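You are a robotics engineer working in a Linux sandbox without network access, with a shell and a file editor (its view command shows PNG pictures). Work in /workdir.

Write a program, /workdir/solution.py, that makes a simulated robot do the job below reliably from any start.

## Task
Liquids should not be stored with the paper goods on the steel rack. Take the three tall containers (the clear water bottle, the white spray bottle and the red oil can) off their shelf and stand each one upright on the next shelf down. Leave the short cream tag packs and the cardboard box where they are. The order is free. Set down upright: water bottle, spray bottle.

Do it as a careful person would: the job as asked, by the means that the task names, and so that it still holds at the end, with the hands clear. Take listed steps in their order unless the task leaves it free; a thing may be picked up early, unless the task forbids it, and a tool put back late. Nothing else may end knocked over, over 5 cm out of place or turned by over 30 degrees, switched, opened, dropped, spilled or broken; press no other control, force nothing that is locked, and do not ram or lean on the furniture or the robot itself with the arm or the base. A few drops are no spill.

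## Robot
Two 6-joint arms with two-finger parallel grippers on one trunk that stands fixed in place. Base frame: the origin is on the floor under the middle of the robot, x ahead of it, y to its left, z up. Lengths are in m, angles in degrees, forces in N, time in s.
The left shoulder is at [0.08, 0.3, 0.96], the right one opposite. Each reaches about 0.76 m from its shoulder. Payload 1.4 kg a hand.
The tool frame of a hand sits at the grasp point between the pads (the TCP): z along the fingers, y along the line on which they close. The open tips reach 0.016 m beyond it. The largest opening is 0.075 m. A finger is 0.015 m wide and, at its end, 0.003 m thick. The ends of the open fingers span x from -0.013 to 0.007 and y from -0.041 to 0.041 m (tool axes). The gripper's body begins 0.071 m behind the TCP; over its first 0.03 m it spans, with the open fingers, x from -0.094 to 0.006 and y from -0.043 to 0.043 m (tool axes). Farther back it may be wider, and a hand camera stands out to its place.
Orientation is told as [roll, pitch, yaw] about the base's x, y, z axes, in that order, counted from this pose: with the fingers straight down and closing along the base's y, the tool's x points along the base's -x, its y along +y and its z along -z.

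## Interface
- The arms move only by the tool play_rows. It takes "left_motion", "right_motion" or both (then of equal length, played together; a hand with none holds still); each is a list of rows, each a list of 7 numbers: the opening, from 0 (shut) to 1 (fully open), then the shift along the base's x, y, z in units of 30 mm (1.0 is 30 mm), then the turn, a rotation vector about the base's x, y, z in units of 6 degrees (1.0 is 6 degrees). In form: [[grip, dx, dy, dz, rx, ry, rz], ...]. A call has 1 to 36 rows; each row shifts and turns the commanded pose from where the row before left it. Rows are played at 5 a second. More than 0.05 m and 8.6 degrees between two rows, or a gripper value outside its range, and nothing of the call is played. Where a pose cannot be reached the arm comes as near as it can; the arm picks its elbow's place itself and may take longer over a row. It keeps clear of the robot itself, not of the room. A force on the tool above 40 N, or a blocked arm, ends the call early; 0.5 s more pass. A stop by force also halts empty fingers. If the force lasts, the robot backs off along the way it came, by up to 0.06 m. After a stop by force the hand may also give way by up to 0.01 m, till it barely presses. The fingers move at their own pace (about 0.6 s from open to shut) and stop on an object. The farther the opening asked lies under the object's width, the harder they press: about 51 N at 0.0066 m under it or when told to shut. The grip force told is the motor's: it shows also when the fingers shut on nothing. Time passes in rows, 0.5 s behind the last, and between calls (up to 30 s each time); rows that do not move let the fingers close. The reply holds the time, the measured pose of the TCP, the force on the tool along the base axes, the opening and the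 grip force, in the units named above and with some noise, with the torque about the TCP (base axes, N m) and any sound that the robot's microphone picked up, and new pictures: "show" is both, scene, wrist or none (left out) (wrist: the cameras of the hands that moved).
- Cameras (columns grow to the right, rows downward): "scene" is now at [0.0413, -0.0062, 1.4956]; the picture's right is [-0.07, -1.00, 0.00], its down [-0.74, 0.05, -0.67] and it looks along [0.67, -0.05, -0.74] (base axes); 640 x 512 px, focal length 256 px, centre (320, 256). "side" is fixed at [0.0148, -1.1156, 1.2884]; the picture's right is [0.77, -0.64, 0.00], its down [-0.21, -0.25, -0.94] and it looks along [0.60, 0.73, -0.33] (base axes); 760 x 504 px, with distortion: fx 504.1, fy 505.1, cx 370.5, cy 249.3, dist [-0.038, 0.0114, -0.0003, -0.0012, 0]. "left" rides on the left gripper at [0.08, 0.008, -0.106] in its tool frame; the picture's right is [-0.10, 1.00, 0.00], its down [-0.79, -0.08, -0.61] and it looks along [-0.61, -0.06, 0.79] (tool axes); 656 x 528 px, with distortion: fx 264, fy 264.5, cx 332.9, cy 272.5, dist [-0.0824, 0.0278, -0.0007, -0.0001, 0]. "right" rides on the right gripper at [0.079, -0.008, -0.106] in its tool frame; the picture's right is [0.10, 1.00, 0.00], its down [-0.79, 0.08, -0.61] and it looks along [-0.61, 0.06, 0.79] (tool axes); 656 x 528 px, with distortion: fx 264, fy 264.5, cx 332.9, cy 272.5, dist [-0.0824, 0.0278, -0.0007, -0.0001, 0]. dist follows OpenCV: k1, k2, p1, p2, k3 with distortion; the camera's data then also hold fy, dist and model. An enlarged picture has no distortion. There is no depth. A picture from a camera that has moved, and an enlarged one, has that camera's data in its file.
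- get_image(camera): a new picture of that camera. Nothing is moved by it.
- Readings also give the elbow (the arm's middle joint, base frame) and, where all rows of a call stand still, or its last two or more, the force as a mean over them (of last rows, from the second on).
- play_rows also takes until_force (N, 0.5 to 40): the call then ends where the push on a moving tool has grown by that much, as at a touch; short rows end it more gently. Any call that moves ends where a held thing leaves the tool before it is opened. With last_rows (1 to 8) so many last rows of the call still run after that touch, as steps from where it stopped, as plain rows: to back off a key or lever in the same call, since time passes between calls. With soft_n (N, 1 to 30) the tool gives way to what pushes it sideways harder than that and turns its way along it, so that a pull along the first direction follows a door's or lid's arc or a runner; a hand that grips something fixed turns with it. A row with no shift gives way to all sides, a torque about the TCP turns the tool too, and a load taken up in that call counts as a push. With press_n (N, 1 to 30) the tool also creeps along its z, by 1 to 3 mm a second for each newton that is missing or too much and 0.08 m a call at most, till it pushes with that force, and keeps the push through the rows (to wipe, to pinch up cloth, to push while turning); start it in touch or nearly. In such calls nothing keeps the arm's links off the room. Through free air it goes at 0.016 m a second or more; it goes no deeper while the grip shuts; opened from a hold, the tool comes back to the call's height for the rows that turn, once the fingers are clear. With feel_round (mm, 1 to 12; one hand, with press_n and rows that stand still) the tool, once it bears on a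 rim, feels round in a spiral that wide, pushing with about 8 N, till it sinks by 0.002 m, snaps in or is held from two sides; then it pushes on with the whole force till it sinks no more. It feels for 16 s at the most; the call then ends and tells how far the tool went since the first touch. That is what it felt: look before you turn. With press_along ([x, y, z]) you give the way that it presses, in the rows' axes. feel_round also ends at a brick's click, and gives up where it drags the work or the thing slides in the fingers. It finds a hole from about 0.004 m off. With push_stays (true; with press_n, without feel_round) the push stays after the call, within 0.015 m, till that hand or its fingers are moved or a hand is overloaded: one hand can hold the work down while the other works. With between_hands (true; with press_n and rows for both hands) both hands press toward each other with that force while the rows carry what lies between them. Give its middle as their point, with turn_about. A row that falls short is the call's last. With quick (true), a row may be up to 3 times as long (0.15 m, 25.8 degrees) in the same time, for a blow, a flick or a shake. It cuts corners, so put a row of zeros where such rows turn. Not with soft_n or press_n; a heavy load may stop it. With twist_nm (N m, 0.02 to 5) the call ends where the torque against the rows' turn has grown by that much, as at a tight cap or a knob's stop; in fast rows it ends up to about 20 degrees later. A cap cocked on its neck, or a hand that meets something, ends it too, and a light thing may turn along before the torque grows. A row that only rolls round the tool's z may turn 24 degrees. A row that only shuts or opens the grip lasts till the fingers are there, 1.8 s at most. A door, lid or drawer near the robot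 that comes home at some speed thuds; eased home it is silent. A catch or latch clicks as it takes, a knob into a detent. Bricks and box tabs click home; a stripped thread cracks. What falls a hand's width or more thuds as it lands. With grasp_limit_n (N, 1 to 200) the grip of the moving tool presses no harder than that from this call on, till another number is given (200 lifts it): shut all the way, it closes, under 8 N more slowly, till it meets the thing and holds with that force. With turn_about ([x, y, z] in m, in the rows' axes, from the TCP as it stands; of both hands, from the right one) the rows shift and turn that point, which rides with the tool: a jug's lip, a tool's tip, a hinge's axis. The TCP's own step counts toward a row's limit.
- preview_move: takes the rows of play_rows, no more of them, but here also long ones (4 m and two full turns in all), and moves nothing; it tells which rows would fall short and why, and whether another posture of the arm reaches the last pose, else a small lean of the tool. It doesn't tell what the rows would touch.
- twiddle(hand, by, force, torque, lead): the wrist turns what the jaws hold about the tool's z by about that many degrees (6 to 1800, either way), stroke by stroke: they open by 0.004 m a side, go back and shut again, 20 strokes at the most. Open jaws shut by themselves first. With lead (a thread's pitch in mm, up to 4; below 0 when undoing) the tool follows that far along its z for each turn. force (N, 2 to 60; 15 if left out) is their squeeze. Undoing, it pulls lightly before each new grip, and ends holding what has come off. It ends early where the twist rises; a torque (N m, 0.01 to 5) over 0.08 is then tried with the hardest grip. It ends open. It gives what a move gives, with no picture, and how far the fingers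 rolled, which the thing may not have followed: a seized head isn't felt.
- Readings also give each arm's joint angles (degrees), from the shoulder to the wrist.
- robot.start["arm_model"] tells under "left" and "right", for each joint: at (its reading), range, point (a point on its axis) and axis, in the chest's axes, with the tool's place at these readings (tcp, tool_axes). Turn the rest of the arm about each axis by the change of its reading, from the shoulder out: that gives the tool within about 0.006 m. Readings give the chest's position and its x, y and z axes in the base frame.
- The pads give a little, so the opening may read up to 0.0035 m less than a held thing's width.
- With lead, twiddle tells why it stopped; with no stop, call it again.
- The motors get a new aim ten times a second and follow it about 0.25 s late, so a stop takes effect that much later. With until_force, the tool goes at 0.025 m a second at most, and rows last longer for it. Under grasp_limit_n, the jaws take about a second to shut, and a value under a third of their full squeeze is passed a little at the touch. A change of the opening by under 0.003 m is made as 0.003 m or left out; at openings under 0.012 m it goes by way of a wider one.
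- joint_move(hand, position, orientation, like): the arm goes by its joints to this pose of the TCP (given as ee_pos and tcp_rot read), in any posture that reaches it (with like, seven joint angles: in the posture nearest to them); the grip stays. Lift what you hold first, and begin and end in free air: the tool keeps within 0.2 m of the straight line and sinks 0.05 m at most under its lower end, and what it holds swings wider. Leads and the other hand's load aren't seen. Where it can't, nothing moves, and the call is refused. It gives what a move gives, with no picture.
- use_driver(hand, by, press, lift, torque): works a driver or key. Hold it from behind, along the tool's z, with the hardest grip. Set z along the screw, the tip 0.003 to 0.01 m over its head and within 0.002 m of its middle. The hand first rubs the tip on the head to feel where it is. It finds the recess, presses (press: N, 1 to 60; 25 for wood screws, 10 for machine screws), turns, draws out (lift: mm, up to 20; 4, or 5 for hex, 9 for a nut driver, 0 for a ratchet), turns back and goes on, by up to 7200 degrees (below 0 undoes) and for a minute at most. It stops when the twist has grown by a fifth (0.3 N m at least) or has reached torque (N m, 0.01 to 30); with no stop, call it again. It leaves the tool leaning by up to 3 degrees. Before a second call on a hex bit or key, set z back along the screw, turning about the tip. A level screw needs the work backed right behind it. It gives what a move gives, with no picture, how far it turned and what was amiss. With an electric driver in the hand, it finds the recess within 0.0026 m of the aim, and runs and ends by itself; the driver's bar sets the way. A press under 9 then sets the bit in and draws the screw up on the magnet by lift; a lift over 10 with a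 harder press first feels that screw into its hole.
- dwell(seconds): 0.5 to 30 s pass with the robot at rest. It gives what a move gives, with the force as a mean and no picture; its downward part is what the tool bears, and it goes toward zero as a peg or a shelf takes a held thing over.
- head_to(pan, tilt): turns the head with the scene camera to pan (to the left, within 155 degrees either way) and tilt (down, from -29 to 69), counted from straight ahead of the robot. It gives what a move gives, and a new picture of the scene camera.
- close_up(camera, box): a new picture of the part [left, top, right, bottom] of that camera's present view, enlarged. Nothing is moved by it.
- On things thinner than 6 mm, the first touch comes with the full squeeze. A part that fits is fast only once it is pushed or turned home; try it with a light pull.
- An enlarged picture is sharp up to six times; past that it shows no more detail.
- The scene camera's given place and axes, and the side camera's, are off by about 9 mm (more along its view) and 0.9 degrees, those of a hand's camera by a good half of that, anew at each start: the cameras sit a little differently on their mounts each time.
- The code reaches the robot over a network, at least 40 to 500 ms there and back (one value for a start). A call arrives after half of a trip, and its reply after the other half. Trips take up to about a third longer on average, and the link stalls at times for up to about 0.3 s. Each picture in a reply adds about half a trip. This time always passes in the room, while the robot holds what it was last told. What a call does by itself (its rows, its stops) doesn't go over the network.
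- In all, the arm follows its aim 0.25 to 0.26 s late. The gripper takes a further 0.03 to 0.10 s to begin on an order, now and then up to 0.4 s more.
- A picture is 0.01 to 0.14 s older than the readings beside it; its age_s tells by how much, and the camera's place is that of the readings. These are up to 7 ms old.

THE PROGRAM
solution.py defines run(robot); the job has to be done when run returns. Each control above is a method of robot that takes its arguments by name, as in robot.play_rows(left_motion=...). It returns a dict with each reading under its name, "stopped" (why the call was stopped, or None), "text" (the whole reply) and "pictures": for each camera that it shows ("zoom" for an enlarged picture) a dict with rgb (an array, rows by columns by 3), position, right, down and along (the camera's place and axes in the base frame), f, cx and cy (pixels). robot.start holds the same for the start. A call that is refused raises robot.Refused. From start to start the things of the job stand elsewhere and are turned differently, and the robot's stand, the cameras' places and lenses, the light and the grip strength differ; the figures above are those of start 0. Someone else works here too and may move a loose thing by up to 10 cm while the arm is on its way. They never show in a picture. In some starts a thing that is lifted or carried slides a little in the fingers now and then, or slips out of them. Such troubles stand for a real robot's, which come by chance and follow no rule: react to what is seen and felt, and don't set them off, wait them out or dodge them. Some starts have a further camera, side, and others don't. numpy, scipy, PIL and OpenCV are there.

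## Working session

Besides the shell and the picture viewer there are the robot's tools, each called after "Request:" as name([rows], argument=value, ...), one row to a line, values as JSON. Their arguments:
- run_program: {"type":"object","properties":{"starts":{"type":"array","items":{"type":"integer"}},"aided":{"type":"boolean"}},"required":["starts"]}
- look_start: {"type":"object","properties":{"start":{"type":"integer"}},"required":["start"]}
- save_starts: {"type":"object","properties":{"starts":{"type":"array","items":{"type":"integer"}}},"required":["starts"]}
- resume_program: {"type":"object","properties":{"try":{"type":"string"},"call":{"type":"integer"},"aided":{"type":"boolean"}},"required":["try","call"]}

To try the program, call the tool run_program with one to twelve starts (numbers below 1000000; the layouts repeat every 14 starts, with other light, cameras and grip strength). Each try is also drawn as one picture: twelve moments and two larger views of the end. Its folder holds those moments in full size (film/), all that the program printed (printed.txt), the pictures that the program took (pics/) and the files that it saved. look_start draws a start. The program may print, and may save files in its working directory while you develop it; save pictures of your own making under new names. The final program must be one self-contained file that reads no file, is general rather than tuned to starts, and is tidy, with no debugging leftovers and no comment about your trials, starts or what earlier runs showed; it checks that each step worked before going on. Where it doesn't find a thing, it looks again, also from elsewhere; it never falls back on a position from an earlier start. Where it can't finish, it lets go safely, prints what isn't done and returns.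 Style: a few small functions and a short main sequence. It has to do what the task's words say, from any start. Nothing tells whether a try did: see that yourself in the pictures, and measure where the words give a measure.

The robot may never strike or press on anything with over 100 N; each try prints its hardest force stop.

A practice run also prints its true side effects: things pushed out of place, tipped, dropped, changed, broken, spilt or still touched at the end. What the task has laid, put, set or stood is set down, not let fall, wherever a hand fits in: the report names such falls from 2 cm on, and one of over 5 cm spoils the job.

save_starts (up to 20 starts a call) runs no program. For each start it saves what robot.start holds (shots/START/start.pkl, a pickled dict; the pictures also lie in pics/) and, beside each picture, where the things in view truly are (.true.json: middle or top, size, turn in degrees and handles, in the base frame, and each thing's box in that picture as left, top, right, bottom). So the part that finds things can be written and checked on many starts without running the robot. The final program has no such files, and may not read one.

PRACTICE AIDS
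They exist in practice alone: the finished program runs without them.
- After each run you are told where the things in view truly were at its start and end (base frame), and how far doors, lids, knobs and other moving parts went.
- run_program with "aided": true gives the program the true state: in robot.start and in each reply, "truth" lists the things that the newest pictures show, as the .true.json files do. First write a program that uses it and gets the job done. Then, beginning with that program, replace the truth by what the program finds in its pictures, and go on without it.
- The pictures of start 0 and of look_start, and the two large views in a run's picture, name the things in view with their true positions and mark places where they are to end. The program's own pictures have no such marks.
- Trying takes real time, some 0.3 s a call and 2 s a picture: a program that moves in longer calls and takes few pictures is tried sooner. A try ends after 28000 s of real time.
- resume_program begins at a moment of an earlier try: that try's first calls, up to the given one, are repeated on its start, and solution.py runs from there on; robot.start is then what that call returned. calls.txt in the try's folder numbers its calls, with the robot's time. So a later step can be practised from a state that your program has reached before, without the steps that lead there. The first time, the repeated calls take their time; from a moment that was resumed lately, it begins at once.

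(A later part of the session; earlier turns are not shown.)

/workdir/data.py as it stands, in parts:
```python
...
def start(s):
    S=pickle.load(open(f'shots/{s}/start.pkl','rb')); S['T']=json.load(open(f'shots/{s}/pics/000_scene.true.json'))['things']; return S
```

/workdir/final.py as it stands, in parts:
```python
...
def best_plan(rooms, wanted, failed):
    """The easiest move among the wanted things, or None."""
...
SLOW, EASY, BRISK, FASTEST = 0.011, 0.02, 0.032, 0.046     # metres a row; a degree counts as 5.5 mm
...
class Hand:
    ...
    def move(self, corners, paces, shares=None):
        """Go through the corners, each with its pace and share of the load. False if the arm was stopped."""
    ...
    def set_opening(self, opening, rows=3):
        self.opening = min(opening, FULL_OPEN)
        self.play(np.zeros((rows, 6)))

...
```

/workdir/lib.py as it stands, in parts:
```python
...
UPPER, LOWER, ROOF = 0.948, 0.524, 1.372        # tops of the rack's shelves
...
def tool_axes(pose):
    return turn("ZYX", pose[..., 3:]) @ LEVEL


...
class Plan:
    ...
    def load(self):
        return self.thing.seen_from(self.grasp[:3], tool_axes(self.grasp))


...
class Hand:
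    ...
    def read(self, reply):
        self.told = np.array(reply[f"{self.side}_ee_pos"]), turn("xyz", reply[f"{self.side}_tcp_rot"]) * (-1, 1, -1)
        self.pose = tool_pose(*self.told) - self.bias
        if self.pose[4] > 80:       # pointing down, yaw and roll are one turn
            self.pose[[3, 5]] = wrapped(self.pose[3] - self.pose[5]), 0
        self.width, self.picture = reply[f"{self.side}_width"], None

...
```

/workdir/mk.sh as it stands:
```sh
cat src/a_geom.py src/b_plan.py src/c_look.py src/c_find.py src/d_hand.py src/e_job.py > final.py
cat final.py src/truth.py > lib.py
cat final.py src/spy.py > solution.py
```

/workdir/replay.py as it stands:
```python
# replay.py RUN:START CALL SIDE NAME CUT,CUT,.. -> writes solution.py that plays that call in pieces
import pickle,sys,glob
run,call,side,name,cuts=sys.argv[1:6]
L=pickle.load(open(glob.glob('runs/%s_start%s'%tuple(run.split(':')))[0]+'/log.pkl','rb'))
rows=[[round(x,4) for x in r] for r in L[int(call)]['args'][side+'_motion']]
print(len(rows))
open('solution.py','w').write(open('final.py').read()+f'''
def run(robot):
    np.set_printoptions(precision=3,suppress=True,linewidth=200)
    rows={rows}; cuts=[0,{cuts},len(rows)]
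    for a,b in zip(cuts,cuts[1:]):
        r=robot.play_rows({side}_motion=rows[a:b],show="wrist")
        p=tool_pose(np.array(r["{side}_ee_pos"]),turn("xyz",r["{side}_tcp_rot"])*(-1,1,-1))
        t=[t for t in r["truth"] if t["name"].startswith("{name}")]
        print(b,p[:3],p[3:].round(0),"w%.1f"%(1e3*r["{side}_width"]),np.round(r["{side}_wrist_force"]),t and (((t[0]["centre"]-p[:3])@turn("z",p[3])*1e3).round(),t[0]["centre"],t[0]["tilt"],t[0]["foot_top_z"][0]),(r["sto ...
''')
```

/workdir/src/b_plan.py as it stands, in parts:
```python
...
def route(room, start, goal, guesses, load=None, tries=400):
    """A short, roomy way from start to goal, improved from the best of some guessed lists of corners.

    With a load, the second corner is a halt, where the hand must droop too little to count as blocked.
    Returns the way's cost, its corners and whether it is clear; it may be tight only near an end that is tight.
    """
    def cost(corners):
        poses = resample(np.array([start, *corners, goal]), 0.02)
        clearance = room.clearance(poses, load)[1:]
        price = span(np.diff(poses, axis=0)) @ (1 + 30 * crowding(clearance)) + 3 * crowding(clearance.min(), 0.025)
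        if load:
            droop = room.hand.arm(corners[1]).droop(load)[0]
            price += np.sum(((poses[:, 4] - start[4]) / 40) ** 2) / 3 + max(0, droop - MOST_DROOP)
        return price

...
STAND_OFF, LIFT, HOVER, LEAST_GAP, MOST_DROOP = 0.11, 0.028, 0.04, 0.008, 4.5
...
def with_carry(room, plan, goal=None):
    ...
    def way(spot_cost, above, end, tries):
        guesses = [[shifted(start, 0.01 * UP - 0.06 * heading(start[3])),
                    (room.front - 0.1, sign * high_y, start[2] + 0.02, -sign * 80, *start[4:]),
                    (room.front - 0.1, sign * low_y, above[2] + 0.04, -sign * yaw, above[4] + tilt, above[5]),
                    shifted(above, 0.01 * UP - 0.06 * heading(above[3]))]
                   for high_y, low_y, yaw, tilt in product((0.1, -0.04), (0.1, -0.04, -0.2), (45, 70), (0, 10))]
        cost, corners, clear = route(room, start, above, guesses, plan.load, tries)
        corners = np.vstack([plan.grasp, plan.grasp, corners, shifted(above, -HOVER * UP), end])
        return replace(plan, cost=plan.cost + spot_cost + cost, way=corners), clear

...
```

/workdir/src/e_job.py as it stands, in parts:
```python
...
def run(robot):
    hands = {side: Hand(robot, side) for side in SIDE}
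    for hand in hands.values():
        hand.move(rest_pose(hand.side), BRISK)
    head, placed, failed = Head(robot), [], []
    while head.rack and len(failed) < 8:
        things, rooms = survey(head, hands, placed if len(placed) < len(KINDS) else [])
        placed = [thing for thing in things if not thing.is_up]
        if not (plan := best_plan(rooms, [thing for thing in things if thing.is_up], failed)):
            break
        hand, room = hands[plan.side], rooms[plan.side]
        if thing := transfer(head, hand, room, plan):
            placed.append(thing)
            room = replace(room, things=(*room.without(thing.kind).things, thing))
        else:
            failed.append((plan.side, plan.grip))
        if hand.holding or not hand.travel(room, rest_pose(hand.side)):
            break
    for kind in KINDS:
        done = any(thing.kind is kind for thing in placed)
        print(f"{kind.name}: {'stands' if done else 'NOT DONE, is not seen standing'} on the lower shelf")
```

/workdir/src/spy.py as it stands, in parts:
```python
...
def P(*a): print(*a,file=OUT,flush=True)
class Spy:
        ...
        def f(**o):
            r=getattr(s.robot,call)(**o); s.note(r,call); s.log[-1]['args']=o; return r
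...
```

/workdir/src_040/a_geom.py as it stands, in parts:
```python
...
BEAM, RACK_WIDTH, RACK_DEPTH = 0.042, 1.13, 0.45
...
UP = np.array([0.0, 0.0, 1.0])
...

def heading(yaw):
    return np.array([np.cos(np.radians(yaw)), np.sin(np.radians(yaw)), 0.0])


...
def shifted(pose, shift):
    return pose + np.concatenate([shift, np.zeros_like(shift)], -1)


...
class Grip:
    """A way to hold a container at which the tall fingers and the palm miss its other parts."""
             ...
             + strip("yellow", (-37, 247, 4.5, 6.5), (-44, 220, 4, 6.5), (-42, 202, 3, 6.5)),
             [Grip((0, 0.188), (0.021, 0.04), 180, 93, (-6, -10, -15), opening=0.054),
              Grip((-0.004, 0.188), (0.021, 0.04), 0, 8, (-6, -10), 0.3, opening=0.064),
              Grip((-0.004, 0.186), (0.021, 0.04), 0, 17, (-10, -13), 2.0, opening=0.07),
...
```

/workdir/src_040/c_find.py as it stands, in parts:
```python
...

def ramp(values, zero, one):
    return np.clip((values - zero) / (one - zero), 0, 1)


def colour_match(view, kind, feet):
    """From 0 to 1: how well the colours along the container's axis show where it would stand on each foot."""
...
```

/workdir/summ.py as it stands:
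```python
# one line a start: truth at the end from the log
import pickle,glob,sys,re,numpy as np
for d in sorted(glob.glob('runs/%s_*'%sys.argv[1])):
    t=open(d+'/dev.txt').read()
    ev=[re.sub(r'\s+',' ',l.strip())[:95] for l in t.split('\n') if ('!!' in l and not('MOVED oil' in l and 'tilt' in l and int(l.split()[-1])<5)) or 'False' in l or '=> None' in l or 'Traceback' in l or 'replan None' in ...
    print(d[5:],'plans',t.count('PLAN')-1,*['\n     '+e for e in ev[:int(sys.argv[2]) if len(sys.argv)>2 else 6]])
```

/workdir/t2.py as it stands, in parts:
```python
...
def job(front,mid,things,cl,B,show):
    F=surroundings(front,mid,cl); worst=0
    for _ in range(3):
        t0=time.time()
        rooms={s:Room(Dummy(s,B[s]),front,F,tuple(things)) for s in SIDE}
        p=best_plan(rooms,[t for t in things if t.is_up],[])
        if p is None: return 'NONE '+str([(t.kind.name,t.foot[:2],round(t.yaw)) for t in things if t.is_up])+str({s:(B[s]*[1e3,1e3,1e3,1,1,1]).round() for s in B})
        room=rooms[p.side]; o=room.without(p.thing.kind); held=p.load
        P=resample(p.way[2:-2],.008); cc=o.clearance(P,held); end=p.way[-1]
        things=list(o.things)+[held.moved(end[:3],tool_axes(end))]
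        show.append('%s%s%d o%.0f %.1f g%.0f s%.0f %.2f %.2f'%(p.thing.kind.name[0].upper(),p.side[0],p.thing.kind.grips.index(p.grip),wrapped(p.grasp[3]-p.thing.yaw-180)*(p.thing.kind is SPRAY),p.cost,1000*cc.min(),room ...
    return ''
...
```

Request:
run_program(starts=[200,203,205,206,209,210], aided=true)

```text
start 200: the program ran to its end; ended at 268 s after 125 calls; force stops 0; side effects: none; picture: runs/041_start200/film.png
truly, at the start (base frame, m): water bottle middle [0.572, 0.178, 1.054], turned 129.0 degrees; fourth rack shelf top [0.715, -0.15, 0.524], turned -90.0 degrees; spray bottle middle [0.635, 0.018, 1.083], turned 88.0 degrees; oil can middle [0.584, -0.12, 1.041], turned -2.0 degrees; small tag pack middle [0.617, 0.265, 0.966], turned -3.0 degrees; small tag pack middle [0.617, 0.35, 0.966], turned -4.0 degrees; extra large tag pack middle [0.617, -0.245, 0.966], turned 3.0 degrees; lid middle [0.572, 0.178, 1.158], turned 129.0 degrees
truly, at the end (base frame, m): water bottle middle [0.62, 0.293, 0.63], turned 175.0 degrees; fourth rack shelf top [0.715, -0.15, 0.524], turned -90.0 degrees; spray bottle middle [0.62, 0.024, 0.659], turned 82.0 degrees; oil can middle [0.596, -0.109, 0.617], turned 59.0 degrees; small tag pack middle [0.617, 0.35, 0.966], turned -4.0 degrees; small tag pack middle [0.617, 0.265, 0.966], turned -3.0 degrees; extra large tag pack middle [0.617, -0.245, 0.966], turned 3.0 degrees; packing carton middle [0.677, -0.532, 1.008], turned -90.0 degrees; lid middle [0.62, 0.293, 0.734], turned 175.0 degrees; masking tape middle [0.576, 0.342, 1.384], turned -76.0 degrees
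truly, parts that move: spray bottle trigger turns from 0 (shut) to 20 (open) degrees: -0 at the start, -0 to -0 on the way, -0 at the end
water bottle: stands on the lower shelf
spray bottle: stands on the lower shelf
oil can: stands on the lower shelf

start 203: the program ran to its end; ended at 296 s after 125 calls; force stops 0; side effects: none; picture: runs/041_start203/film.png
truly, at the start (base frame, m): water bottle middle [0.527, 0.14, 1.054], turned -137.0 degrees; fourth rack shelf top [0.715, -0.15, 0.524], turned -90.0 degrees; spray bottle middle [0.642, 0.13, 1.083], turned 173.0 degrees; oil can middle [0.593, -0.049, 1.041], turned 3.0 degrees; small tag pack middle [0.58, 0.329, 0.966], turned -3.0 degrees; small tag pack middle [0.58, 0.414, 0.966], turned -4.0 degrees; extra large tag pack middle [0.58, -0.181, 0.966], turned 3.0 degrees; lid middle [0.527, 0.14, 1.158], turned -137.0 degrees
truly, at the end (base frame, m): water bottle middle [0.622, 0.294, 0.63], turned -92.0 degrees; fourth rack shelf top [0.715, -0.15, 0.524], turned -90.0 degrees; spray bottle middle [0.663, 0.037, 0.659], turned -171.0 degrees; oil can middle [0.643, -0.193, 0.617], turned -59.0 degrees; small tag pack middle [0.58, 0.329, 0.966], turned -3.0 degrees; small tag pack middle [0.58, 0.414, 0.966], turned -4.0 degrees; extra large tag pack middle [0.58, -0.181, 0.966], turned 3.0 degrees; packing carton middle [0.677, -0.532, 1.008], turned -90.0 degrees; lid middle [0.622, 0.294, 0.734], turned -92.0 degrees
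truly, parts that move: spray bottle trigger turns from 0 (shut) to 20 (open) degrees: -0 at the start, -0 to -0 on the way, -0 at the end
water bottle: stands on the lower shelf
spray bottle: stands on the lower shelf
oil can: stands on the lower shelf

start 205: the program ran to its end; ended at 257 s after 145 calls; force stops 0; side effects: none; picture: runs/041_start205/film.png
truly, at the start (base frame, m): water bottle middle [0.544, 0.154, 1.054], turned -172.0 degrees; fourth rack shelf top [0.715, -0.2, 0.524], turned -90.0 degrees; spray bottle middle [0.647, 0.029, 1.083], turned 33.0 degrees; oil can middle [0.631, -0.161, 1.041], turned -178.0 degrees; small tag pack middle [0.58, 0.341, 0.966], turned -4.0 degrees; extra large tag pack middle [0.58, -0.254, 0.966], turned 3.0 degrees; small tag pack middle [0.58, 0.256, 0.966], turned -3.0 degrees; lid middle [0.544, 0.154, 1.158], turned -172.0 degrees
truly, at the end (base frame, m): water bottle middle [0.631, 0.284, 0.63], turned -121.0 degrees; fourth rack shelf top [0.715, -0.2, 0.524], turned -90.0 degrees; spray bottle middle [0.616, -0.043, 0.659], turned 101.0 degrees; oil can middle [0.619, -0.249, 0.617], turned 179.0 degrees; small tag pack middle [0.58, 0.341, 0.966], turned -4.0 degrees; extra large tag pack middle [0.58, -0.254, 0.966], turned 3.0 degrees; small tag pack middle [0.58, 0.256, 0.966], turned -3.0 degrees; lid middle [0.631, 0.284, 0.734], turned -121.0 degrees
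truly, parts that move: spray bottle trigger turns from 0 (shut) to 20 (open) degrees: -0 at the start, -0 to -0 on the way, -0 at the end; cardboard box left flap turns from -90 (shut) to 60 (open) degrees: 7 at the start, 7 to 7 on the way, 7 at the end; cardboard box front flap turns from -90 (shut) to 60 (open) degrees: 6 at the start, 6 to 6 on the way, 6 at the end
water bottle: stands on the lower shelf
spray bottle: stands on the lower shelf
oil can: stands on the lower shelf

start 206: the program ran to its end; ended at 243 s after 122 calls; force stops 0; side effects: none; picture: runs/041_start206/film.png
truly, at the start (base frame, m): water bottle middle [0.686, 0.326, 1.054], turned 38.0 degrees; fourth rack shelf top [0.715, -0.1, 0.524], turned -90.0 degrees; spray bottle middle [0.622, 0.148, 1.083], turned 3.0 degrees; oil can middle [0.576, 0.021, 1.041], turned 171.0 degrees; small tag pack middle [0.58, 0.391, 0.966], turned -3.0 degrees; small tag pack middle [0.58, 0.476, 0.966], turned -4.0 degrees; extra large tag pack middle [0.58, -0.119, 0.966], turned 3.0 degrees; spray bottle trigger middle [0.585, 0.146, 1.173], turned to -0.0 degrees (shut 0.0, open 20.0); packing carton middle [0.677, -0.482, 1.008], turned -90.0 degrees; hand brush middle [0.59, -0.4, 0.563], turned -90.0 degrees
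truly, at the end (base frame, m): water bottle middle [0.623, 0.325, 0.63], turned 59.0 degrees; fourth rack shelf top [0.715, -0.1, 0.524], turned -90.0 degrees; spray bottle middle [0.667, 0.09, 0.659], turned 34.0 degrees; oil can middle [0.626, -0.151, 0.617], turned 174.0 degrees; small tag pack middle [0.58, 0.391, 0.966], turned -3.0 degrees; small tag pack middle [0.58, 0.476, 0.966], turned -4.0 degrees; extra large tag pack middle [0.58, -0.119, 0.966], turned 3.0 degrees; packing carton middle [0.677, -0.482, 1.008], turned -90.0 degrees; lid middle [0.623, 0.325, 0.734], turned 59.0 degrees
truly, parts that move: spray bottle trigger turns from 0 (shut) to 20 (open) degrees: -0 at the start, -0 to -0 on the way, -0 at the end; cardboard box left flap turns from -90 (shut) to 60 (open) degrees: 7 at the start, 7 to 7 on the way, 7 at the end; cardboard box front flap turns from -90 (shut) to 60 (open) degrees: 6 at the start, 6 to 6 on the way, 6 at the end
water bottle: stands on the lower shelf
spray bottle: stands on the lower shelf
oil can: stands on the lower shelf

start 209: the program ran to its end; ended at 286 s after 126 calls; force stops 0; side effects: oil can tipped; oil can was dropped, not set down; oil can was let fall 8 cm into its place; picture: runs/041_start209/film.png
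truly, at the start (base frame, m): water bottle middle [0.694, 0.124, 1.054], turned 90.0 degrees; fourth rack shelf top [0.715, -0.15, 0.524], turned -90.0 degrees; spray bottle middle [0.595, 0.061, 1.083], turned 77.0 degrees; oil can middle [0.712, -0.122, 1.041], turned -154.0 degrees; small tag pack middle [0.63, 0.265, 0.966], turned -3.0 degrees; small tag pack middle [0.63, 0.35, 0.966], turned -4.0 degrees; extra large tag pack middle [0.63, -0.245, 0.966], turned 3.0 degrees
truly, at the end (base frame, m): water bottle middle [0.595, 0.263, 0.63], turned 148.0 degrees; fourth rack shelf top [0.715, -0.15, 0.524], turned -90.0 degrees; spray bottle middle [0.606, 0.04, 0.659], turned 50.0 degrees; oil can middle [0.665, -0.113, 0.571], turned -134.0 degrees; small tag pack middle [0.63, 0.35, 0.966], turned -4.0 degrees; small tag pack middle [0.63, 0.265, 0.966], turned -3.0 degrees; extra large tag pack middle [0.63, -0.245, 0.966], turned 3.0 degrees; lid middle [0.595, 0.263, 0.734], turned 148.0 degrees; packing carton middle [0.677, -0.532, 1.008], turned -90.0 degrees; masking tape middle [0.576, 0.342, 1.384], turned -76.0 degrees
truly, parts that move: spray bottle trigger turns from 0 (shut) to 20 (open) degrees: -0 at the start, -0 to -0 on the way, -0 at the end
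water bottle: stands on the lower shelf
spray bottle: stands on the lower shelf
oil can: stands on the lower shelf

start 210: the program ran to its end; ended at 285 s after 147 calls; force stops 0; side effects: none; picture: runs/041_start210/film.png
truly, at the start (base frame, m): water bottle middle [0.72, 0.18, 1.054], turned 107.0 degrees; fourth rack shelf top [0.715, -0.15, 0.524], turned -90.0 degrees; spray bottle middle [0.652, 0.025, 1.083], turned 9.0 degrees; oil can middle [0.626, -0.12, 1.041], turned 0.0 degrees; small tag pack middle [0.626, 0.265, 0.966], turned -3.0 degrees; small tag pack middle [0.626, 0.35, 0.966], turned -4.0 degrees; extra large tag pack middle [0.626, -0.245, 0.966], turned 3.0 degrees
truly, at the end (base frame, m): water bottle middle [0.586, 0.318, 0.63], turned 132.0 degrees; fourth rack shelf top [0.715, -0.15, 0.524], turned -90.0 degrees; spray bottle middle [0.602, 0.149, 0.659], turned 60.0 degrees; oil can middle [0.663, -0.153, 0.617], turned -9.0 degrees; small tag pack middle [0.626, 0.35, 0.966], turned -4.0 degrees; small tag pack middle [0.626, 0.265, 0.966], turned -3.0 degrees; extra large tag pack middle [0.626, -0.245, 0.966], turned 3.0 degrees; lid middle [0.586, 0.318, 0.734], turned 132.0 degrees; packing carton middle [0.677, -0.532, 1.008], turned -90.0 degrees; masking tape middle [0.576, 0.342, 1.384], turned -76.0 degrees; spray bottle trigger middle [0.584, 0.118, 0.749], turned to -0.0 degrees (shut 0.0, open 20.0)
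truly, parts that move: spray bottle trigger turns from 0 (shut) to 20 (open) degrees: -0 at the start, -0 to -0 on the way, -0 at the end
water bottle: stands on the lower shelf
spray bottle: stands on the lower shelf
oil can: stands on the lower shelf
```

```bash
cd /workdir && python3 summ.py 041 10; grep -v "zoom\|still" runs/041_start209/dev.txt | cut -c1-190 | sed -n '14,60p'
```

```text
041_start200 plans 3 
     lift_out False w32.2 foot [ 0.369 -0.032 0.978] 
     stand_up False w32.2 [ 7 2 -12 -1 1 1]
041_start203 plans 3
041_start205 plans 4 
     !! 61 stopped in row 9 (right hand): the held thing left the tool; the commanded 
     lift_out False w0.0 foot [ 0.596 -0.16 0.948] 
     stand_up False w0.0 [ 0 0 0 0 0 0] 
     => None
041_start206 plans 3
041_start209 plans 3 
     !! 64 stopped in row 21 (right hand): the held thing left the tool; the commanded 
     stand_up False w0.0 [ 0 0 0 0 0 0] 
     => None
041_start210 plans 4 
     !! 24 stopped in row 12 (left hand): the held thing left the tool; the commanded 
     lift_out False w0.0 foot [0.666 0.03 1.007] 
     stand_up False w0.0 [ 0 0 0 0 0 0] 
     => None
PLAN oil can right (0.003, 0.105) [ 0.687 -0.14   1.053 14.465 24.     0.   ] cost 1.7 end [ 0.618 -0.181 15.    24.   ] 5.6s
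   52 realign  sc 0.72 d [ 10   8  -8  -3   2   1] lean 4 err [ -1  -1   1   0  -1  -0] w75.0 T [  5  -5  -8] y1 t0
   55 realign  sc 0.73 d [ -3  -0   1  -1   0   1] lean 1 err [  0   1   2  -0   0   1] w75.0 T [ -2  -9   1] y1 t0
   58 realign  sc 0.71 d [ -2  -2   1  -0  -0  -0] lean 0 err [  0   1   2  -0   0   0] w75.0 T [ -1  -8   0] y0 t0
  close_in True [  2   3   1  -0   0   0] bias [  3   4  -3  -0   2  -3]
  replan 1.2 [ 0.59  -0.179  0.67  30.    24.043]
   63 lift_out sc 0.75 d [ -1   1  -3  -1  -1  -2] lean 1 err [  3   1 -10  -0   1  -0] w38.7 T [  3  -8   2] y0 t3
   !! 64 stopped in row 21 (right hand): the held thing left the tool; the commanded
   66 stand_up sc 0.16 d [ -9  16   1   4  -3   2] lean 9 err [  0   0   0   0   0   0] w0.0 T [-55 -22 123] y-6 t65
   66 stand_up sc 0.36 d [ -8 -13 -81  11  -8   5] lean 17 err [  0   0   0   0   0   0] w0.0 T [-35  -9  36] y-4 t65
  stand_up False w0.0 [  0   0   0   0   0   0]
  => None
  look 78 0.5 oil can      0.30 [ 0.604 -0.154] 16 T [-44 -23  46] y150 t65
  look 83 0.5 oil can      0.48 [ 0.628 -0.144] 21 T [-20 -13  46] y155 t65
PLAN water bottle left (0, 0.116) [ 0.7    0.121  1.064 -0.145  7.     0.   ] cost 4.3 end [0.681 0.27  0.    7.   ] 2.9s
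   86 realign  sc 0.76 d [-14   8  11   5   2   0] lean 5 err [ -3   2   1  -0  -0  -0] w74.5 T [-12  15  11] y0 t0
   89 realign  sc 0.74 d [  3  -1  -1   1   0  -1] lean 1 err [  1  -3   5  -0  -1   0] w74.5 T [  9  -1  -1] y0 t0
   92 realign  sc 0.75 d [  1  -4  -1   0  -0   0] lean 0 err [  0  -1   1   0  -0   0] w74.5 T [  8  -7  -1] y0 t0
  close_in True [ -1   3   2   0  -0   0] bias [ 18   7 -23  -4   9   1]
  replan 1.8 [ 0.588  0.272  0.682 45.     6.834]
   97 lift_out sc 0.59 d [  3   1   2  -1  -2   1] lean 2 err [  2   3  -8  -0   1  -1] w59.0 T [ -5 -12   7] y0 t7
   97 lift_out sc 0.60 d [  3   1  12  -1  -2  -0] lean 2 err [  2   3  -8  -0   1  -1] w59.0 T [ -5 -12   7] y0 t7
  100 stand_up sc 0.70 d [  1   0   0   1   4  -0] lean 1 err [  8   4  12   1  -1   0] w58.2 T [  2   1   5] y0 t7
  107 let_go   sc 0.68 d [-18  -9  -5   4  -5   1] lean 6 err [  3  -1  -3  -0   0  -0] w75.0 T [  1   9   2] y0 t0
  110 let_go   sc 0.73 d [ -3   3   6   0   1   2] lean 5 err [ -3   5  -7   0   0   1] w75.0 T [ -6   8   8] y0 t0
  113 let_go   sc 0.77 d [ -1   8  10   0  -1   2] lean 6 err [  0   0  -0   0   0   0] w75.0 T [-11  15  18] y0 t0
  => [0.584 0.278 0.524]
  look 122 0.5 water bottle 0.54 [0.597 0.259] -5 T [  2  -4   0] y0 t0
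  look 122 0.5 spray bottle 0.66 [0.608 0.035] 52 T [ -1  -8   0] y2 t0
  look 122 0.5 oil can      0.28 [ 0.602 -0.155] 17 T [-45 -24  46] y151 t65
  look 127 0.5 oil can      0.52 [ 0.628 -0.144] 21 T [-20 -13  46] y155 t65
PLAN None 0.0s
```

View /workdir/runs/041_start209/film.png

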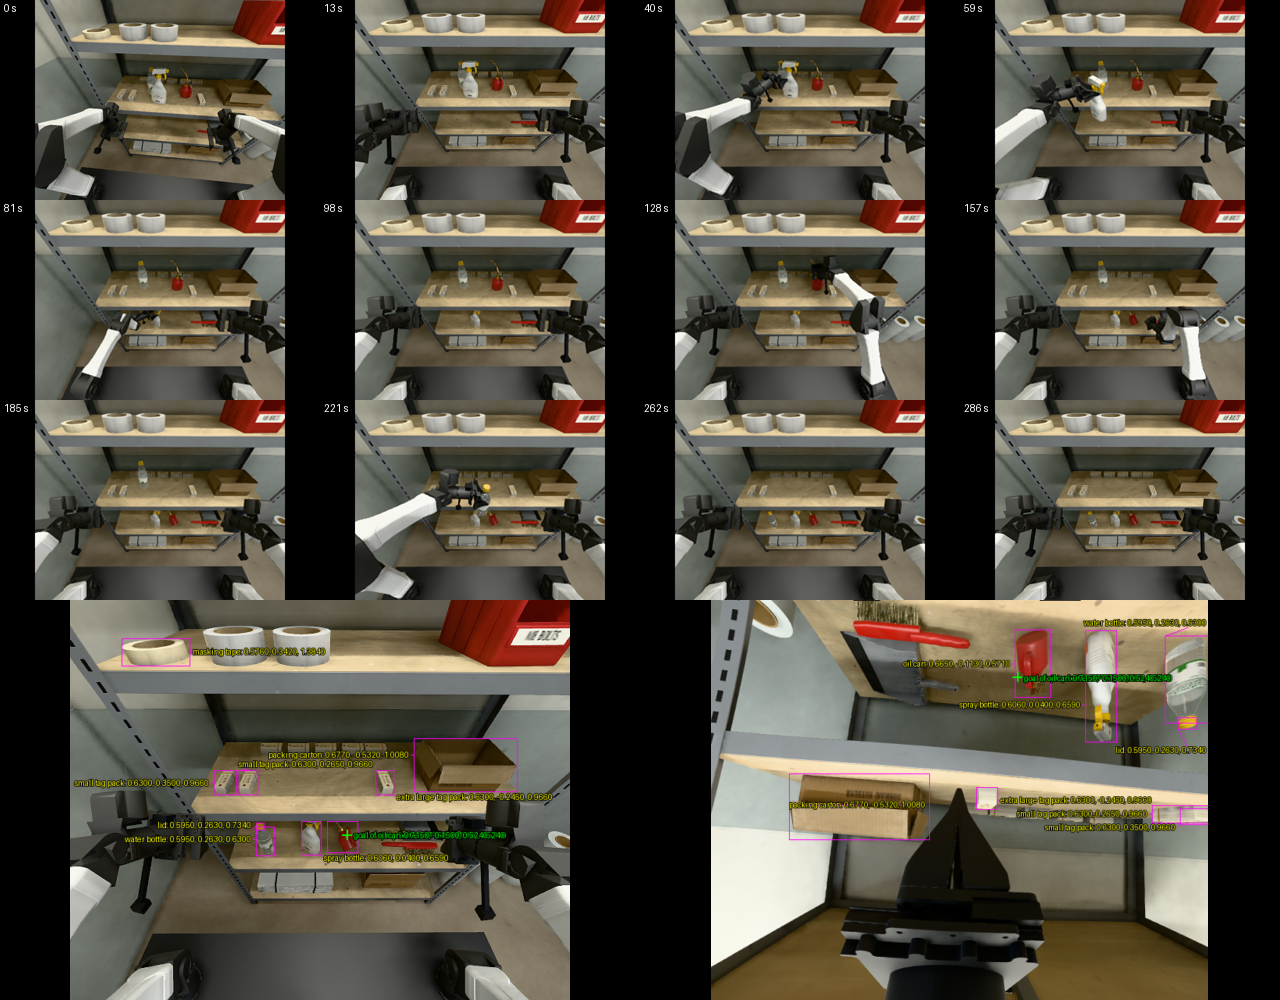

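```bash
cd /workdir && cat > slips.py <<'E'
# slips.py RUNS..: every call that ended with "the held thing left the tool", and big slides
import pickle,glob,sys,re,numpy as np
from lib import *
np.set_printoptions(precision=3,suppress=True,linewidth=200)
for run in sys.argv[1:]:
  n=0;g=0
  for d in sorted(glob.glob('runs/%s_*'%run)):
    try: L=pickle.load(open(d+'/log.pkl','rb')); F=pickle.load(open(d+'/fits.pkl','rb'))
    except Exception: continue
    n+=1
    for i,e in enumerate(L):
        a=e.get('args',{}); side='left' if 'left_motion' in a else 'right' if 'right_motion' in a else None
        if not side: continue
        rows=np.array(a[side+'_motion'])
        if rows[0,0]!=0: continue
        if not rows[:,1:].any(): g+=1; w0=e[side+'_width']; p0=np.array(e[side+'_ee_pos']); continue
        prev=[x for x in L[:i] if side+'_width' in x][-1]
        w1,w2=prev[side+'_width'],e[side+'_width']
        if w1>.002 and (abs(w2-w1)>.002 or 'left the tool' in (e.get('stopped') or '')):
            kind=[f['kind'] for f in F if f['n']<i][-1:]
            print(d[5:],i,kind,'w %.1f -> %.1f'%(w1*1e3,w2*1e3),'rows',len(rows),(e.get('stopped') or '')[11:18],'from',np.array(prev[side+'_ee_pos']),'to',np.array(e[side+'_ee_pos']))
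  print('==',run,n,'starts',g,'grips')
E
python3 slips.py 025 026 028 037 040 041
```

```text
== 025 12 starts 36 grips
026_start123 57 ['oil can'] w 8.6 -> 0.0 rows 24 row 15  from [ 0.611 -0.262  1.114] to [ 0.534 -0.199  1.225]
026_start127 15 ['water bottle'] w 58.8 -> 30.2 rows 24 row 9 ( from [0.575 0.149 1.06 ] to [0.558 0.135 1.133]
== 026 6 starts 22 grips
028_start142 64 ['spray bottle'] w 32.0 -> 0.0 rows 36 row 15  from [ 0.423 -0.069  1.152] to [0.437 0.255 0.893]
== 028 12 starts 36 grips
037_start101 24 ['water bottle'] w 58.1 -> 42.6 rows 9  from [0.589 0.158 1.076] to [0.589 0.158 1.135]
037_start142 24 ['water bottle'] w 57.7 -> 36.7 rows 9  from [0.633 0.204 1.069] to [0.636 0.203 1.133]
== 037 6 starts 30 grips
040_start200 24 ['water bottle'] w 58.1 -> 28.1 rows 18  from [0.576 0.179 1.062] to [0.404 0.188 1.103]
040_start200 100 ['water bottle'] w 59.2 -> 30.7 rows 21 row 10  from [0.528 0.194 1.065] to [0.503 0.184 1.158]
040_start203 24 ['water bottle'] w 57.6 -> 0.0 rows 24 row 11  from [0.525 0.138 1.072] to [0.503 0.114 1.168]
040_start206 61 ['oil can'] w 39.3 -> 8.3 rows 19 row 6 ( from [0.553 0.024 1.057] to [0.554 0.026 1.112]
040_start209 61 ['oil can'] w 38.9 -> 0.0 rows 19 row 10  from [ 0.693 -0.133  1.051] to [ 0.633 -0.141  1.137]
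== 040 12 starts 44 grips
041_start205 61 ['oil can'] w 38.6 -> 0.0 rows 20 row 9 ( from [ 0.609 -0.163  1.062] to [ 0.571 -0.14   1.147]
041_start209 64 ['oil can'] w 38.7 -> 0.0 rows 28 row 21  from [ 0.412 -0.143  1.112] to [ 0.598 -0.168  0.704]
041_start210 24 ['spray bottle'] w 30.0 -> 0.0 rows 26 row 12  from [0.64  0.022 1.141] to [0.592 0.014 1.268]
== 041 6 starts 20 grips
```

```bash
cd /workdir && sed -n 62,68p runs/041_start209/calls.txt; python3 replay.py 041:209 64 right oil 17,19,20,21,22,23; python3 - <<'E'
import pickle,numpy as np
np.set_printoptions(precision=0,suppress=True,linewidth=220)
L=pickle.load(open('/workdir/runs/041_start209/log.pkl','rb'))
r=np.array(L[64]['args']['right_motion']); print((r[:,1:]*[30,30,30,6,6,6]).T)
print(L[64]['text'][:1500].split('right joints allow')[1])
print([t for t in L[66]['truth'] if t['name']=='oil can'])
E
```

```text
62 142.2 s dwell
63 142.7 s get_image
64 148.7 s play_rows
65 150.2 s dwell
66 150.7 s get_image
67 155.7 s play_rows
68 157.2 s dwell
28
[[  0.   1.   1.   1.   1.   1.   1.   1.   1.   1.   1.   1.  12.  23.  23.  22.  22.  22.  20.  18.  18.   3.   0.   0.   0.  -6.  -9.  -3.]
 [ -0.  -0.  -1.  -1.  -1.  -1.  -1.  -1.  -1.  -1.  -1.  -1.  -2.  -3.  -3.  -3.  -3.  -3.  -3.  -3.  -3.  -0.   0.   0.   0.  -1.  -2.  -1.]
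 [ -8. -23. -31. -31. -31. -31. -31. -31. -31. -31. -31. -31. -21. -12. -12. -12. -12. -12.  -9.  -6.  -6. -10. -11. -11. -11. -14. -12.  -4.]
 [  0.   0.   0.   0.   0.   0.   0.   0.   0.   0.   0.   0.   0.   0.   0.   0.   1.   1.   0.  -0.  -0.  -0.  -0.  -0.  -0.  -0.  -0.  -0.]
 [ -0.  -0.  -0.  -0.  -0.  -0.  -0.  -0.   0.   0.   0.   0.  -0.  -0.  -0.  -0.  -0.  -0.   0.   0.   0.   0.   0.   0.   0.   2.   2.   1.]
 [ -0.  -0.  -0.  -0.  -0.  -0.  -0.  -0.  -0.  -0.  -0.  -0.  -3.  -6.  -6.  -6.  -6.  -6.  -2.   2.   2.   0.  -0.  -0.  -0.  -0.  -0.  -0.]]
 a turn about the tool's z of: [130.0, -100.0]
chest position: [-0.0, -0.0001, 0.96]
chest axes: [[1.0, 0.0, 0.0], [0.0, 1.0, 0.0], [0.0, 0.0, 1.0]]
head pan, tilt: [0.1, 46.0]
stopped in row 21 (right hand): the held thing left the tool; the commanded pose is now the measured one
[{'name': 'oil can', 'centre': [0.665, -0.113, 0.571], 'size': [0.186, 0.078, 0.186], 'yaw': -134.0, 'tilt': 65, 'foot_top_z': [0.443, 0.699], 'handles': [[0.61, -0.156, 0.639]]}]
```

Request:
resume_program(try="041_start209", call=63, aided=true)

```text
start 209: the program ran to its end; ended at 158 s after 7 calls; force stops 0; side effects: oil can tipped; oil can is still touched; oil can was dropped, not set down; oil can was let fall 7 cm into its place; picture: runs/042_start209/film.png
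truly, at the start (base frame, m): water bottle middle [0.694, 0.124, 1.054], turned 90.0 degrees; fourth rack shelf top [0.715, -0.15, 0.524], turned -90.0 degrees; spray bottle middle [0.595, 0.061, 1.083], turned 77.0 degrees; oil can middle [0.712, -0.122, 1.041], turned -154.0 degrees; small tag pack middle [0.63, 0.265, 0.966], turned -3.0 degrees; small tag pack middle [0.63, 0.35, 0.966], turned -4.0 degrees; extra large tag pack middle [0.63, -0.245, 0.966], turned 3.0 degrees
truly, at the end (base frame, m): water bottle middle [0.694, 0.124, 1.054], turned 90.0 degrees; fourth rack shelf top [0.715, -0.15, 0.524], turned -90.0 degrees; spray bottle middle [0.606, 0.04, 0.659], turned 50.0 degrees; oil can middle [0.67, -0.109, 0.571], turned -133.0 degrees; spray bottle trigger middle [0.583, 0.012, 0.749], turned to -0.0 degrees (shut 0.0, open 20.0); small tag pack middle [0.63, 0.35, 0.966], turned -4.0 degrees; small tag pack middle [0.63, 0.265, 0.966], turned -3.0 degrees; hand brush middle [0.59, -0.45, 0.563], turned -90.0 degrees; extra large tag pack middle [0.63, -0.245, 0.966], turned 3.0 degrees; cardboard box left flap middle [0.68, -0.281, 0.273], turned to 7.0 degrees (shut -90.0, open 60.0); dustpan middle [0.77, -0.5, 0.556], turned -90.0 degrees; large tag pack middle [0.85, -0.15, 0.966], turned -90.0 degrees; extra large tag pack middle [0.85, -0.25, 0.966], turned -90.0 degrees; masking tape middle [0.576, 0.342, 1.384], turned -76.0 degrees; lid middle [0.694, 0.124, 1.158], turned 90.0 degrees; large tag pack middle [0.85, -0.03, 0.966], turned -90.0 degrees
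truly, parts that move: spray bottle trigger turns from 0 (shut) to 20 (open) degrees: -0 at the start, -0 to -0 on the way, -0 at the end; cardboard box left flap turns from -90 (shut) to 60 (open) degrees: 7 at the start, 7 to 7 on the way, 7 at the end
17 [ 0.511 -0.166  0.701] [35. 27. -3.] w38.7 [-3. -1.  1.] (array([ 20.,   5., -17.]), [0.524, -0.15, 0.684], 1, 0.59) 
19 [ 0.57  -0.166  0.7  ] [27. 22. -5.] w0.0 [1. 1. 0.] (array([ 116.,    7., -129.]), [0.67, -0.108, 0.571], 65, 0.443) stopped in row 2 (right hand): the held thing left the tool; the comma
20 [ 0.59  -0.167  0.701] [28. 21. -5.] w0.0 [-4.  0.  5.] (array([  99.,   15., -130.]), [0.67, -0.108, 0.571], 65, 0.443) 
21 [ 0.608 -0.171  0.693] [29. 22. -5.] w0.0 [-6.  1.  7.] (array([  85.,   24., -122.]), [0.67, -0.108, 0.571], 65, 0.443) 
22 [ 0.61  -0.171  0.682] [30. 22. -5.] w0.0 [-4. -1.  3.] (array([  83.,   24., -111.]), [0.67, -0.108, 0.571], 65, 0.443) 
23 [ 0.609 -0.171  0.669] [30. 23. -5.] w0.0 [-4. -0.  5.] (array([ 84.,  24., -98.]), [0.67, -0.108, 0.571], 65, 0.443) 
28 [ 0.598 -0.173  0.625] [30. 26. -4.] w0.0 [-4. -0.  4.] (array([ 95.,  19., -54.]), [0.67, -0.109, 0.571], 65, 0.443)
```

```bash
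cd /workdir && export OMP_NUM_THREADS=1 && python3 - <<'E'
def sub(path,old,new):
    s=open(path).read(); assert s.count(old)==1,(path,old,s.count(old)); open(path,'w').write(s.replace(old,new))
sub('t2.py',"""        things=list(o.things)""","""        ft=P[:,:3]+tool_axes(P)@held.foot; ov=ft[:,0]>front
        hu=(ft[ov&(ft[:,2]>.9),2]-UPPER).max(); hl=(ft[ov&(ft[:,2]<.9),2]-LOWER); ed=ft[(abs(ft[:,0]-front+.02)<.04)&(ft[:,2]<.9),2].min()-LOWER
        things=list(o.things)""")
sub('t2.py',"""o%.0f %.1f g%.0f s%.0f %.2f %.2f'%(""","""o%.0f %.1f g%.0f s%.0f %.2f %.2f h%.0f/%.0f-%.0f'%(""")
sub('t2.py',"""*things[-1].foot[:2]))""","""*things[-1].foot[:2],hu*1e3,ed*1e3,hl.max()*1e3))""")
sub('t2.py',"%-32s","%-44s")
E
sh mk.sh; (python3 t2.py 1 0 1 2 3 4 5 6 > o1.txt & python3 t2.py 1 7 8 9 10 11 12 13 > o2.txt; wait); cat o1.txt o2.txt
```

```text
 0 pitch -3  3 Wl0 o0 1.2 g28 s13 0.62 0.27 h62/90-97       | Or1 o-0 1.4 g28 s11 0.66 -0.15 h61/64-67     | Sr1 o-176 2.5 g28 s10 0.59 0.06 h59/61-65     20s
 1 pitch -2  2 Wl0 o0 0.9 g28 s15 0.62 0.30 h80/86-94       | Or1 o-0 1.9 g28 s10 0.62 -0.12 h88/67-68     | Sl1 o176 6.3 g19 s9 0.66 0.03 h72/47-55       15s
 2 pitch  3  4 Wl0 o-0 1.2 g28 s10 0.62 0.33 h68/88-94      | Sr0 o-35 2.1 g28 s11 0.59 0.00 h65/65-68     | Or0 o0 1.2 g28 s11 0.59 -0.21 h60/82-89       17s
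 3 pitch  2 -3 Wl0 o0 1.1 g28 s10 0.62 0.30 h98/85-92       | Sr0 o-64 3.1 g28 s9 0.59 0.12 h63/64-68      | Ol1 o-0 2.7 g28 s10 0.69 -0.09 h73/94-96      19s
 4 pitch  2 -1 Wl0 o0 0.9 g28 s10 0.62 0.30 h64/107-116     | Sl0 o58 2.4 g28 s9 0.59 0.03 h64/64-67       | Or1 o-0 1.9 g28 s10 0.62 -0.12 h76/41-42      20s
 5 pitch  1  4 Or0 o0 1.0 g28 s29 0.59 -0.18 h56/75-84      | Sl0 o12 2.6 g27 s7 0.59 0.03 h65/56-61       | Wl0 o0 1.0 g28 s12 0.62 0.30 h51/89-97        16s
 6 pitch  2 -0 Sl0 o17 2.4 g28 s9 0.59 -0.03 h55/67-69      | Wl0 o0 1.1 g28 s10 0.62 0.30 h58/94-103      | Or1 o-0 2.8 g28 s10 0.66 -0.18 h57/63-64      18s
 7 pitch  2  5 Wl0 o-0 1.1 g28 s10 0.59 0.27 h38/98-111     | Ol1 o-0 1.7 g28 s10 0.66 -0.18 h98/101-107   | Sr0 o35 2.9 g28 s8 0.59 0.09 h64/71-73        20s
 8 pitch 11 -1 Wl0 o-0 0.9 g28 s19 0.62 0.27 h83/110-122    | Ol1 o0 1.4 g28 s12 0.59 -0.18 h72/93-102     | Sr0 o-70 2.8 g28 s9 0.59 0.00 h43/67-70       17s
 9 pitch  3 -0 Wl0 o-0 1.0 g28 s11 0.62 0.30 h92/94-104     | Or0 o0 1.1 g28 s17 0.59 -0.18 h69/63-73      | Sr1 o-180 2.5 g28 s9 0.59 0.12 h51/67-69      20s
10 pitch  1  5 Wl0 o0 1.0 g28 s17 0.59 0.27 h56/96-109      | Or0 o0 1.2 g28 s11 0.59 -0.15 h56/98-107     | Sl1 o-180 4.6 g19 s8 0.62 0.06 h60/61-66      15s
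11 pitch  1  2 Or1 o0 1.2 g28 s11 0.62 -0.24 h89/58-61      | Sr1 o-180 2.3 g28 s9 0.59 0.09 h54/66-68     | Wl0 o-0 3.7 g27 s7 0.69 0.27 h51/89-93        17s
12 pitch -2  0 Wl0 o0 0.8 g28 s12 0.62 0.27 h76/92-98       | Or0 o0 1.1 g28 s14 0.59 -0.18 h65/65-70      | Sr1 o-180 3.7 g21 s10 0.62 0.03 h66/65-68     18s
13 pitch  8  2 Sl0 o64 1.4 g28 s10 0.62 0.03 h50/44-45      | Or0 o-0 1.3 g28 s11 0.62 -0.18 h54/93-106    | Wl1 o0 1.8 g28 s10 0.62 0.30 h60/109-118      17s
```

```bash
cd /workdir && export OMP_NUM_THREADS=1 && python3 - <<'E'
def sub(path,old,new):
    s=open(path).read(); assert s.count(old)==1,(path,old,s.count(old)); open(path,'w').write(s.replace(old,new))
B='src/b_plan.py'
sub(B,'''    With a load, the second corner is a halt, where the hand must droop too little to count as blocked.
''','''    A load is kept low over the shelves, and the second corner is a halt at which it droops too little to count as blocked.
''')
sub(B,'''            price += np.sum(((poses[:, 4] - start[4]) / 40) ** 2) / 3 + max(0, droop - MOST_DROOP)
''','''            x, _, z = (poses[:, :3] + tool_axes(poses) @ load.foot).T
            too_high = ramp(x - room.front, -0.05, 0) @ np.maximum(0, z - np.where(z > UPPER - BEAM, UPPER, LOWER) - HOVER)
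            price += np.sum(((poses[:, 4] - start[4]) / 40) ** 2) / 3 + max(0, droop - MOST_DROOP) + 8 * too_high
''')
sub(B,'''above[2] + 0.04, -sign * yaw, above[4] + tilt, above[5]),
                    shifted(above, 0.01 * UP - 0.06 * heading(above[3]))]''','''above[2] + 0.02, -sign * yaw, above[4] + tilt, above[5]),
                    shifted(above, -0.06 * heading(above[3]))]''')
sub(B,'start[2] + 0.02, -sign * 80','start[2] + 0.015, -sign * 80')
s=open('src/c_find.py').read()
r='''def ramp(values, zero, one):
    return np.clip((values - zero) / (one - zero), 0, 1)


'''
assert r in s; open('src/c_find.py','w').write(s.replace(r,''))
sub('src/a_geom.py','def heading(yaw):',r+'def heading(yaw):')
sub('src/a_geom.py','''             [Grip((0, 0.188), (0.021, 0.04), 180, 93, (-6, -10, -15), opening=0.054),
''','''             [Grip((0, 0.188), (0.021, 0.04), 180, 9, (-6, -10, -15), opening=0.054),
              Grip((0, 0.188), (0.021, 0.04), 101, 14, (-6, -10, -15), opening=0.054),
              Grip((0, 0.188), (0.021, 0.04), -101, 14, (-6, -10, -15), opening=0.054),
              Grip((0, 0.188), (0.021, 0.04), 180, 60, (-6, -10, -15), 1.5, opening=0.054),
''')
E
sh mk.sh; (python3 t2.py 1 0 1 2 3 4 5 6 > o1.txt & python3 t2.py 1 7 8 9 10 11 12 13 > o2.txt; wait); cat o1.txt o2.txt
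```

```text
 0 pitch -3  3 Or1 o-0 1.5 g28 s10 0.66 -0.15 h42/40-40     | Wl0 o0 1.9 g28 s9 0.62 0.30 h41/37-40        | Sr4 o-176 2.8 g28 s10 0.59 0.06 h41/38-40     23s
 1 pitch -2  2 Wl0 o0 1.6 g28 s9 0.59 0.24 h41/39-40        | Or1 o-0 2.7 g28 s11 0.59 -0.15 h41/40-40     | Sl4 o176 7.5 g19 s9 0.69 0.09 h40/42-42       15s
 2 pitch  3  4 Wl0 o-0 1.5 g28 s10 0.59 0.27 h37/41-42      | Sl1 o-79 2.4 g28 s10 0.59 0.00 h42/38-40     | Or0 o0 1.4 g28 s9 0.59 -0.18 h38/40-40        15s
 3 pitch  2 -3 Wl0 o0 1.4 g28 s11 0.62 0.30 h42/40-41       | Sl1 o-79 3.2 g28 s9 0.59 -0.06 h39/36-41     | Ol1 o-0 5.7 g14 s9 0.62 -0.18 h39/31-40       17s
 4 pitch  2 -1 Wl0 o0 1.6 g28 s11 0.59 0.30 h42/38-40       | Sl2 o79 2.7 g28 s10 0.59 0.06 h39/39-41      | Or1 o-0 1.8 g28 s9 0.62 -0.12 h40/38-40       18s
 5 pitch  1  4 Or0 o0 1.2 g28 s16 0.59 -0.18 h37/40-40      | Sl0 o0 2.7 g27 s7 0.59 0.03 h39/40-41        | Wl0 o0 1.7 g28 s9 0.62 0.30 h42/39-40         16s
 6 pitch  2 -0 Sl0 o0 2.7 g28 s9 0.59 -0.03 h39/41-43       | Wl0 o0 1.6 g28 s9 0.62 0.30 h38/38-40        | Or1 o-0 3.4 g28 s10 0.66 -0.18 h37/38-40      17s
 7 pitch  2  5 Wl0 o-0 1.5 g28 s9 0.59 0.27 h34/41-41       | Ol1 o-0 2.2 g27 s10 0.66 -0.18 h40/41-41     | Sr3 o33 4.8 g28 s8 0.59 0.09 h39/40-40        20s
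 8 pitch 11 -1 Wl0 o-0 1.2 g28 s19 0.62 0.27 h40/38-40      | Or1 o-0 1.9 g28 s10 0.62 -0.09 h37/40-40     | Sr1 o-79 4.9 g19 s8 0.62 0.09 h39/41-41       19s
 9 pitch  3 -0 Wl0 o-0 1.2 g28 s11 0.62 0.30 h36/39-41      | Or0 o0 1.3 g28 s11 0.59 -0.18 h36/39-40      | Sr4 o-180 2.7 g28 s11 0.59 0.12 h37/38-40     18s
10 pitch  1  5 Wl0 o0 1.3 g28 s19 0.59 0.27 h39/39-40       | Or0 o0 1.3 g28 s11 0.59 -0.15 h37/40-40      | Sl4 o-180 5.4 g19 s9 0.62 0.06 h41/47-51      15s
11 pitch  1  2 Or1 o0 1.4 g28 s10 0.62 -0.24 h38/39-40      | Sr4 o-180 2.9 g28 s10 0.59 0.09 h38/35-42    | Wl0 o-0 4.1 g27 s7 0.69 0.27 h38/43-43        17s
12 pitch -2  0 Wl0 o0 1.0 g28 s13 0.62 0.27 h37/39-40       | Or0 o0 1.3 g28 s11 0.59 -0.18 h38/40-40      | Sr4 o-180 4.4 g21 s9 0.62 0.03 h42/43-49      17s
13 pitch  8  2 Sl2 o79 1.7 g28 s9 0.62 0.00 h41/40-40       | Or0 o-0 2.2 g28 s18 0.59 -0.21 h38/39-40     | Wl1 o0 2.2 g28 s10 0.59 0.27 h38/39-40        16s
```

```bash
cd /workdir && export OMP_NUM_THREADS=1 && python3 - <<'E'
def sub(path,old,new):
    s=open(path).read(); assert s.count(old)==1,(path,old,s.count(old)); open(path,'w').write(s.replace(old,new))
E='src/e_job.py'
sub(E,'''        placed = [thing for thing in things if not thing.is_up]
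        if not (plan := best_plan(rooms, [thing for thing in things if thing.is_up], failed)):
''','''        placed = [thing for thing in things if not thing.is_up and any(thing.kind is other.kind for other in placed)]
        if not (plan := best_plan(rooms, [thing for thing in things if thing not in placed], failed)):
''')
E
sh mk.sh; cat > drop.py <<'E'
# dev variant: the first carry lets the load fall onto the lower shelf
open('solution.py','w').write(open('final.py').read()+'''
_carry=carry; _n=[0]
def carry(hand,room,plan):
    _n[0]+=1
    if _n[0]>1: return _carry(hand,room,plan)
    way=shifted(plan.way[5:8],.015*UP)
    hand.move(way,[BRISK,BRISK,EASY],1)
    hand.set_opening(plan.grip.opening)
'''+open('src/spy.py').read())
E
python3 drop.py
```

```text
(no output)
```

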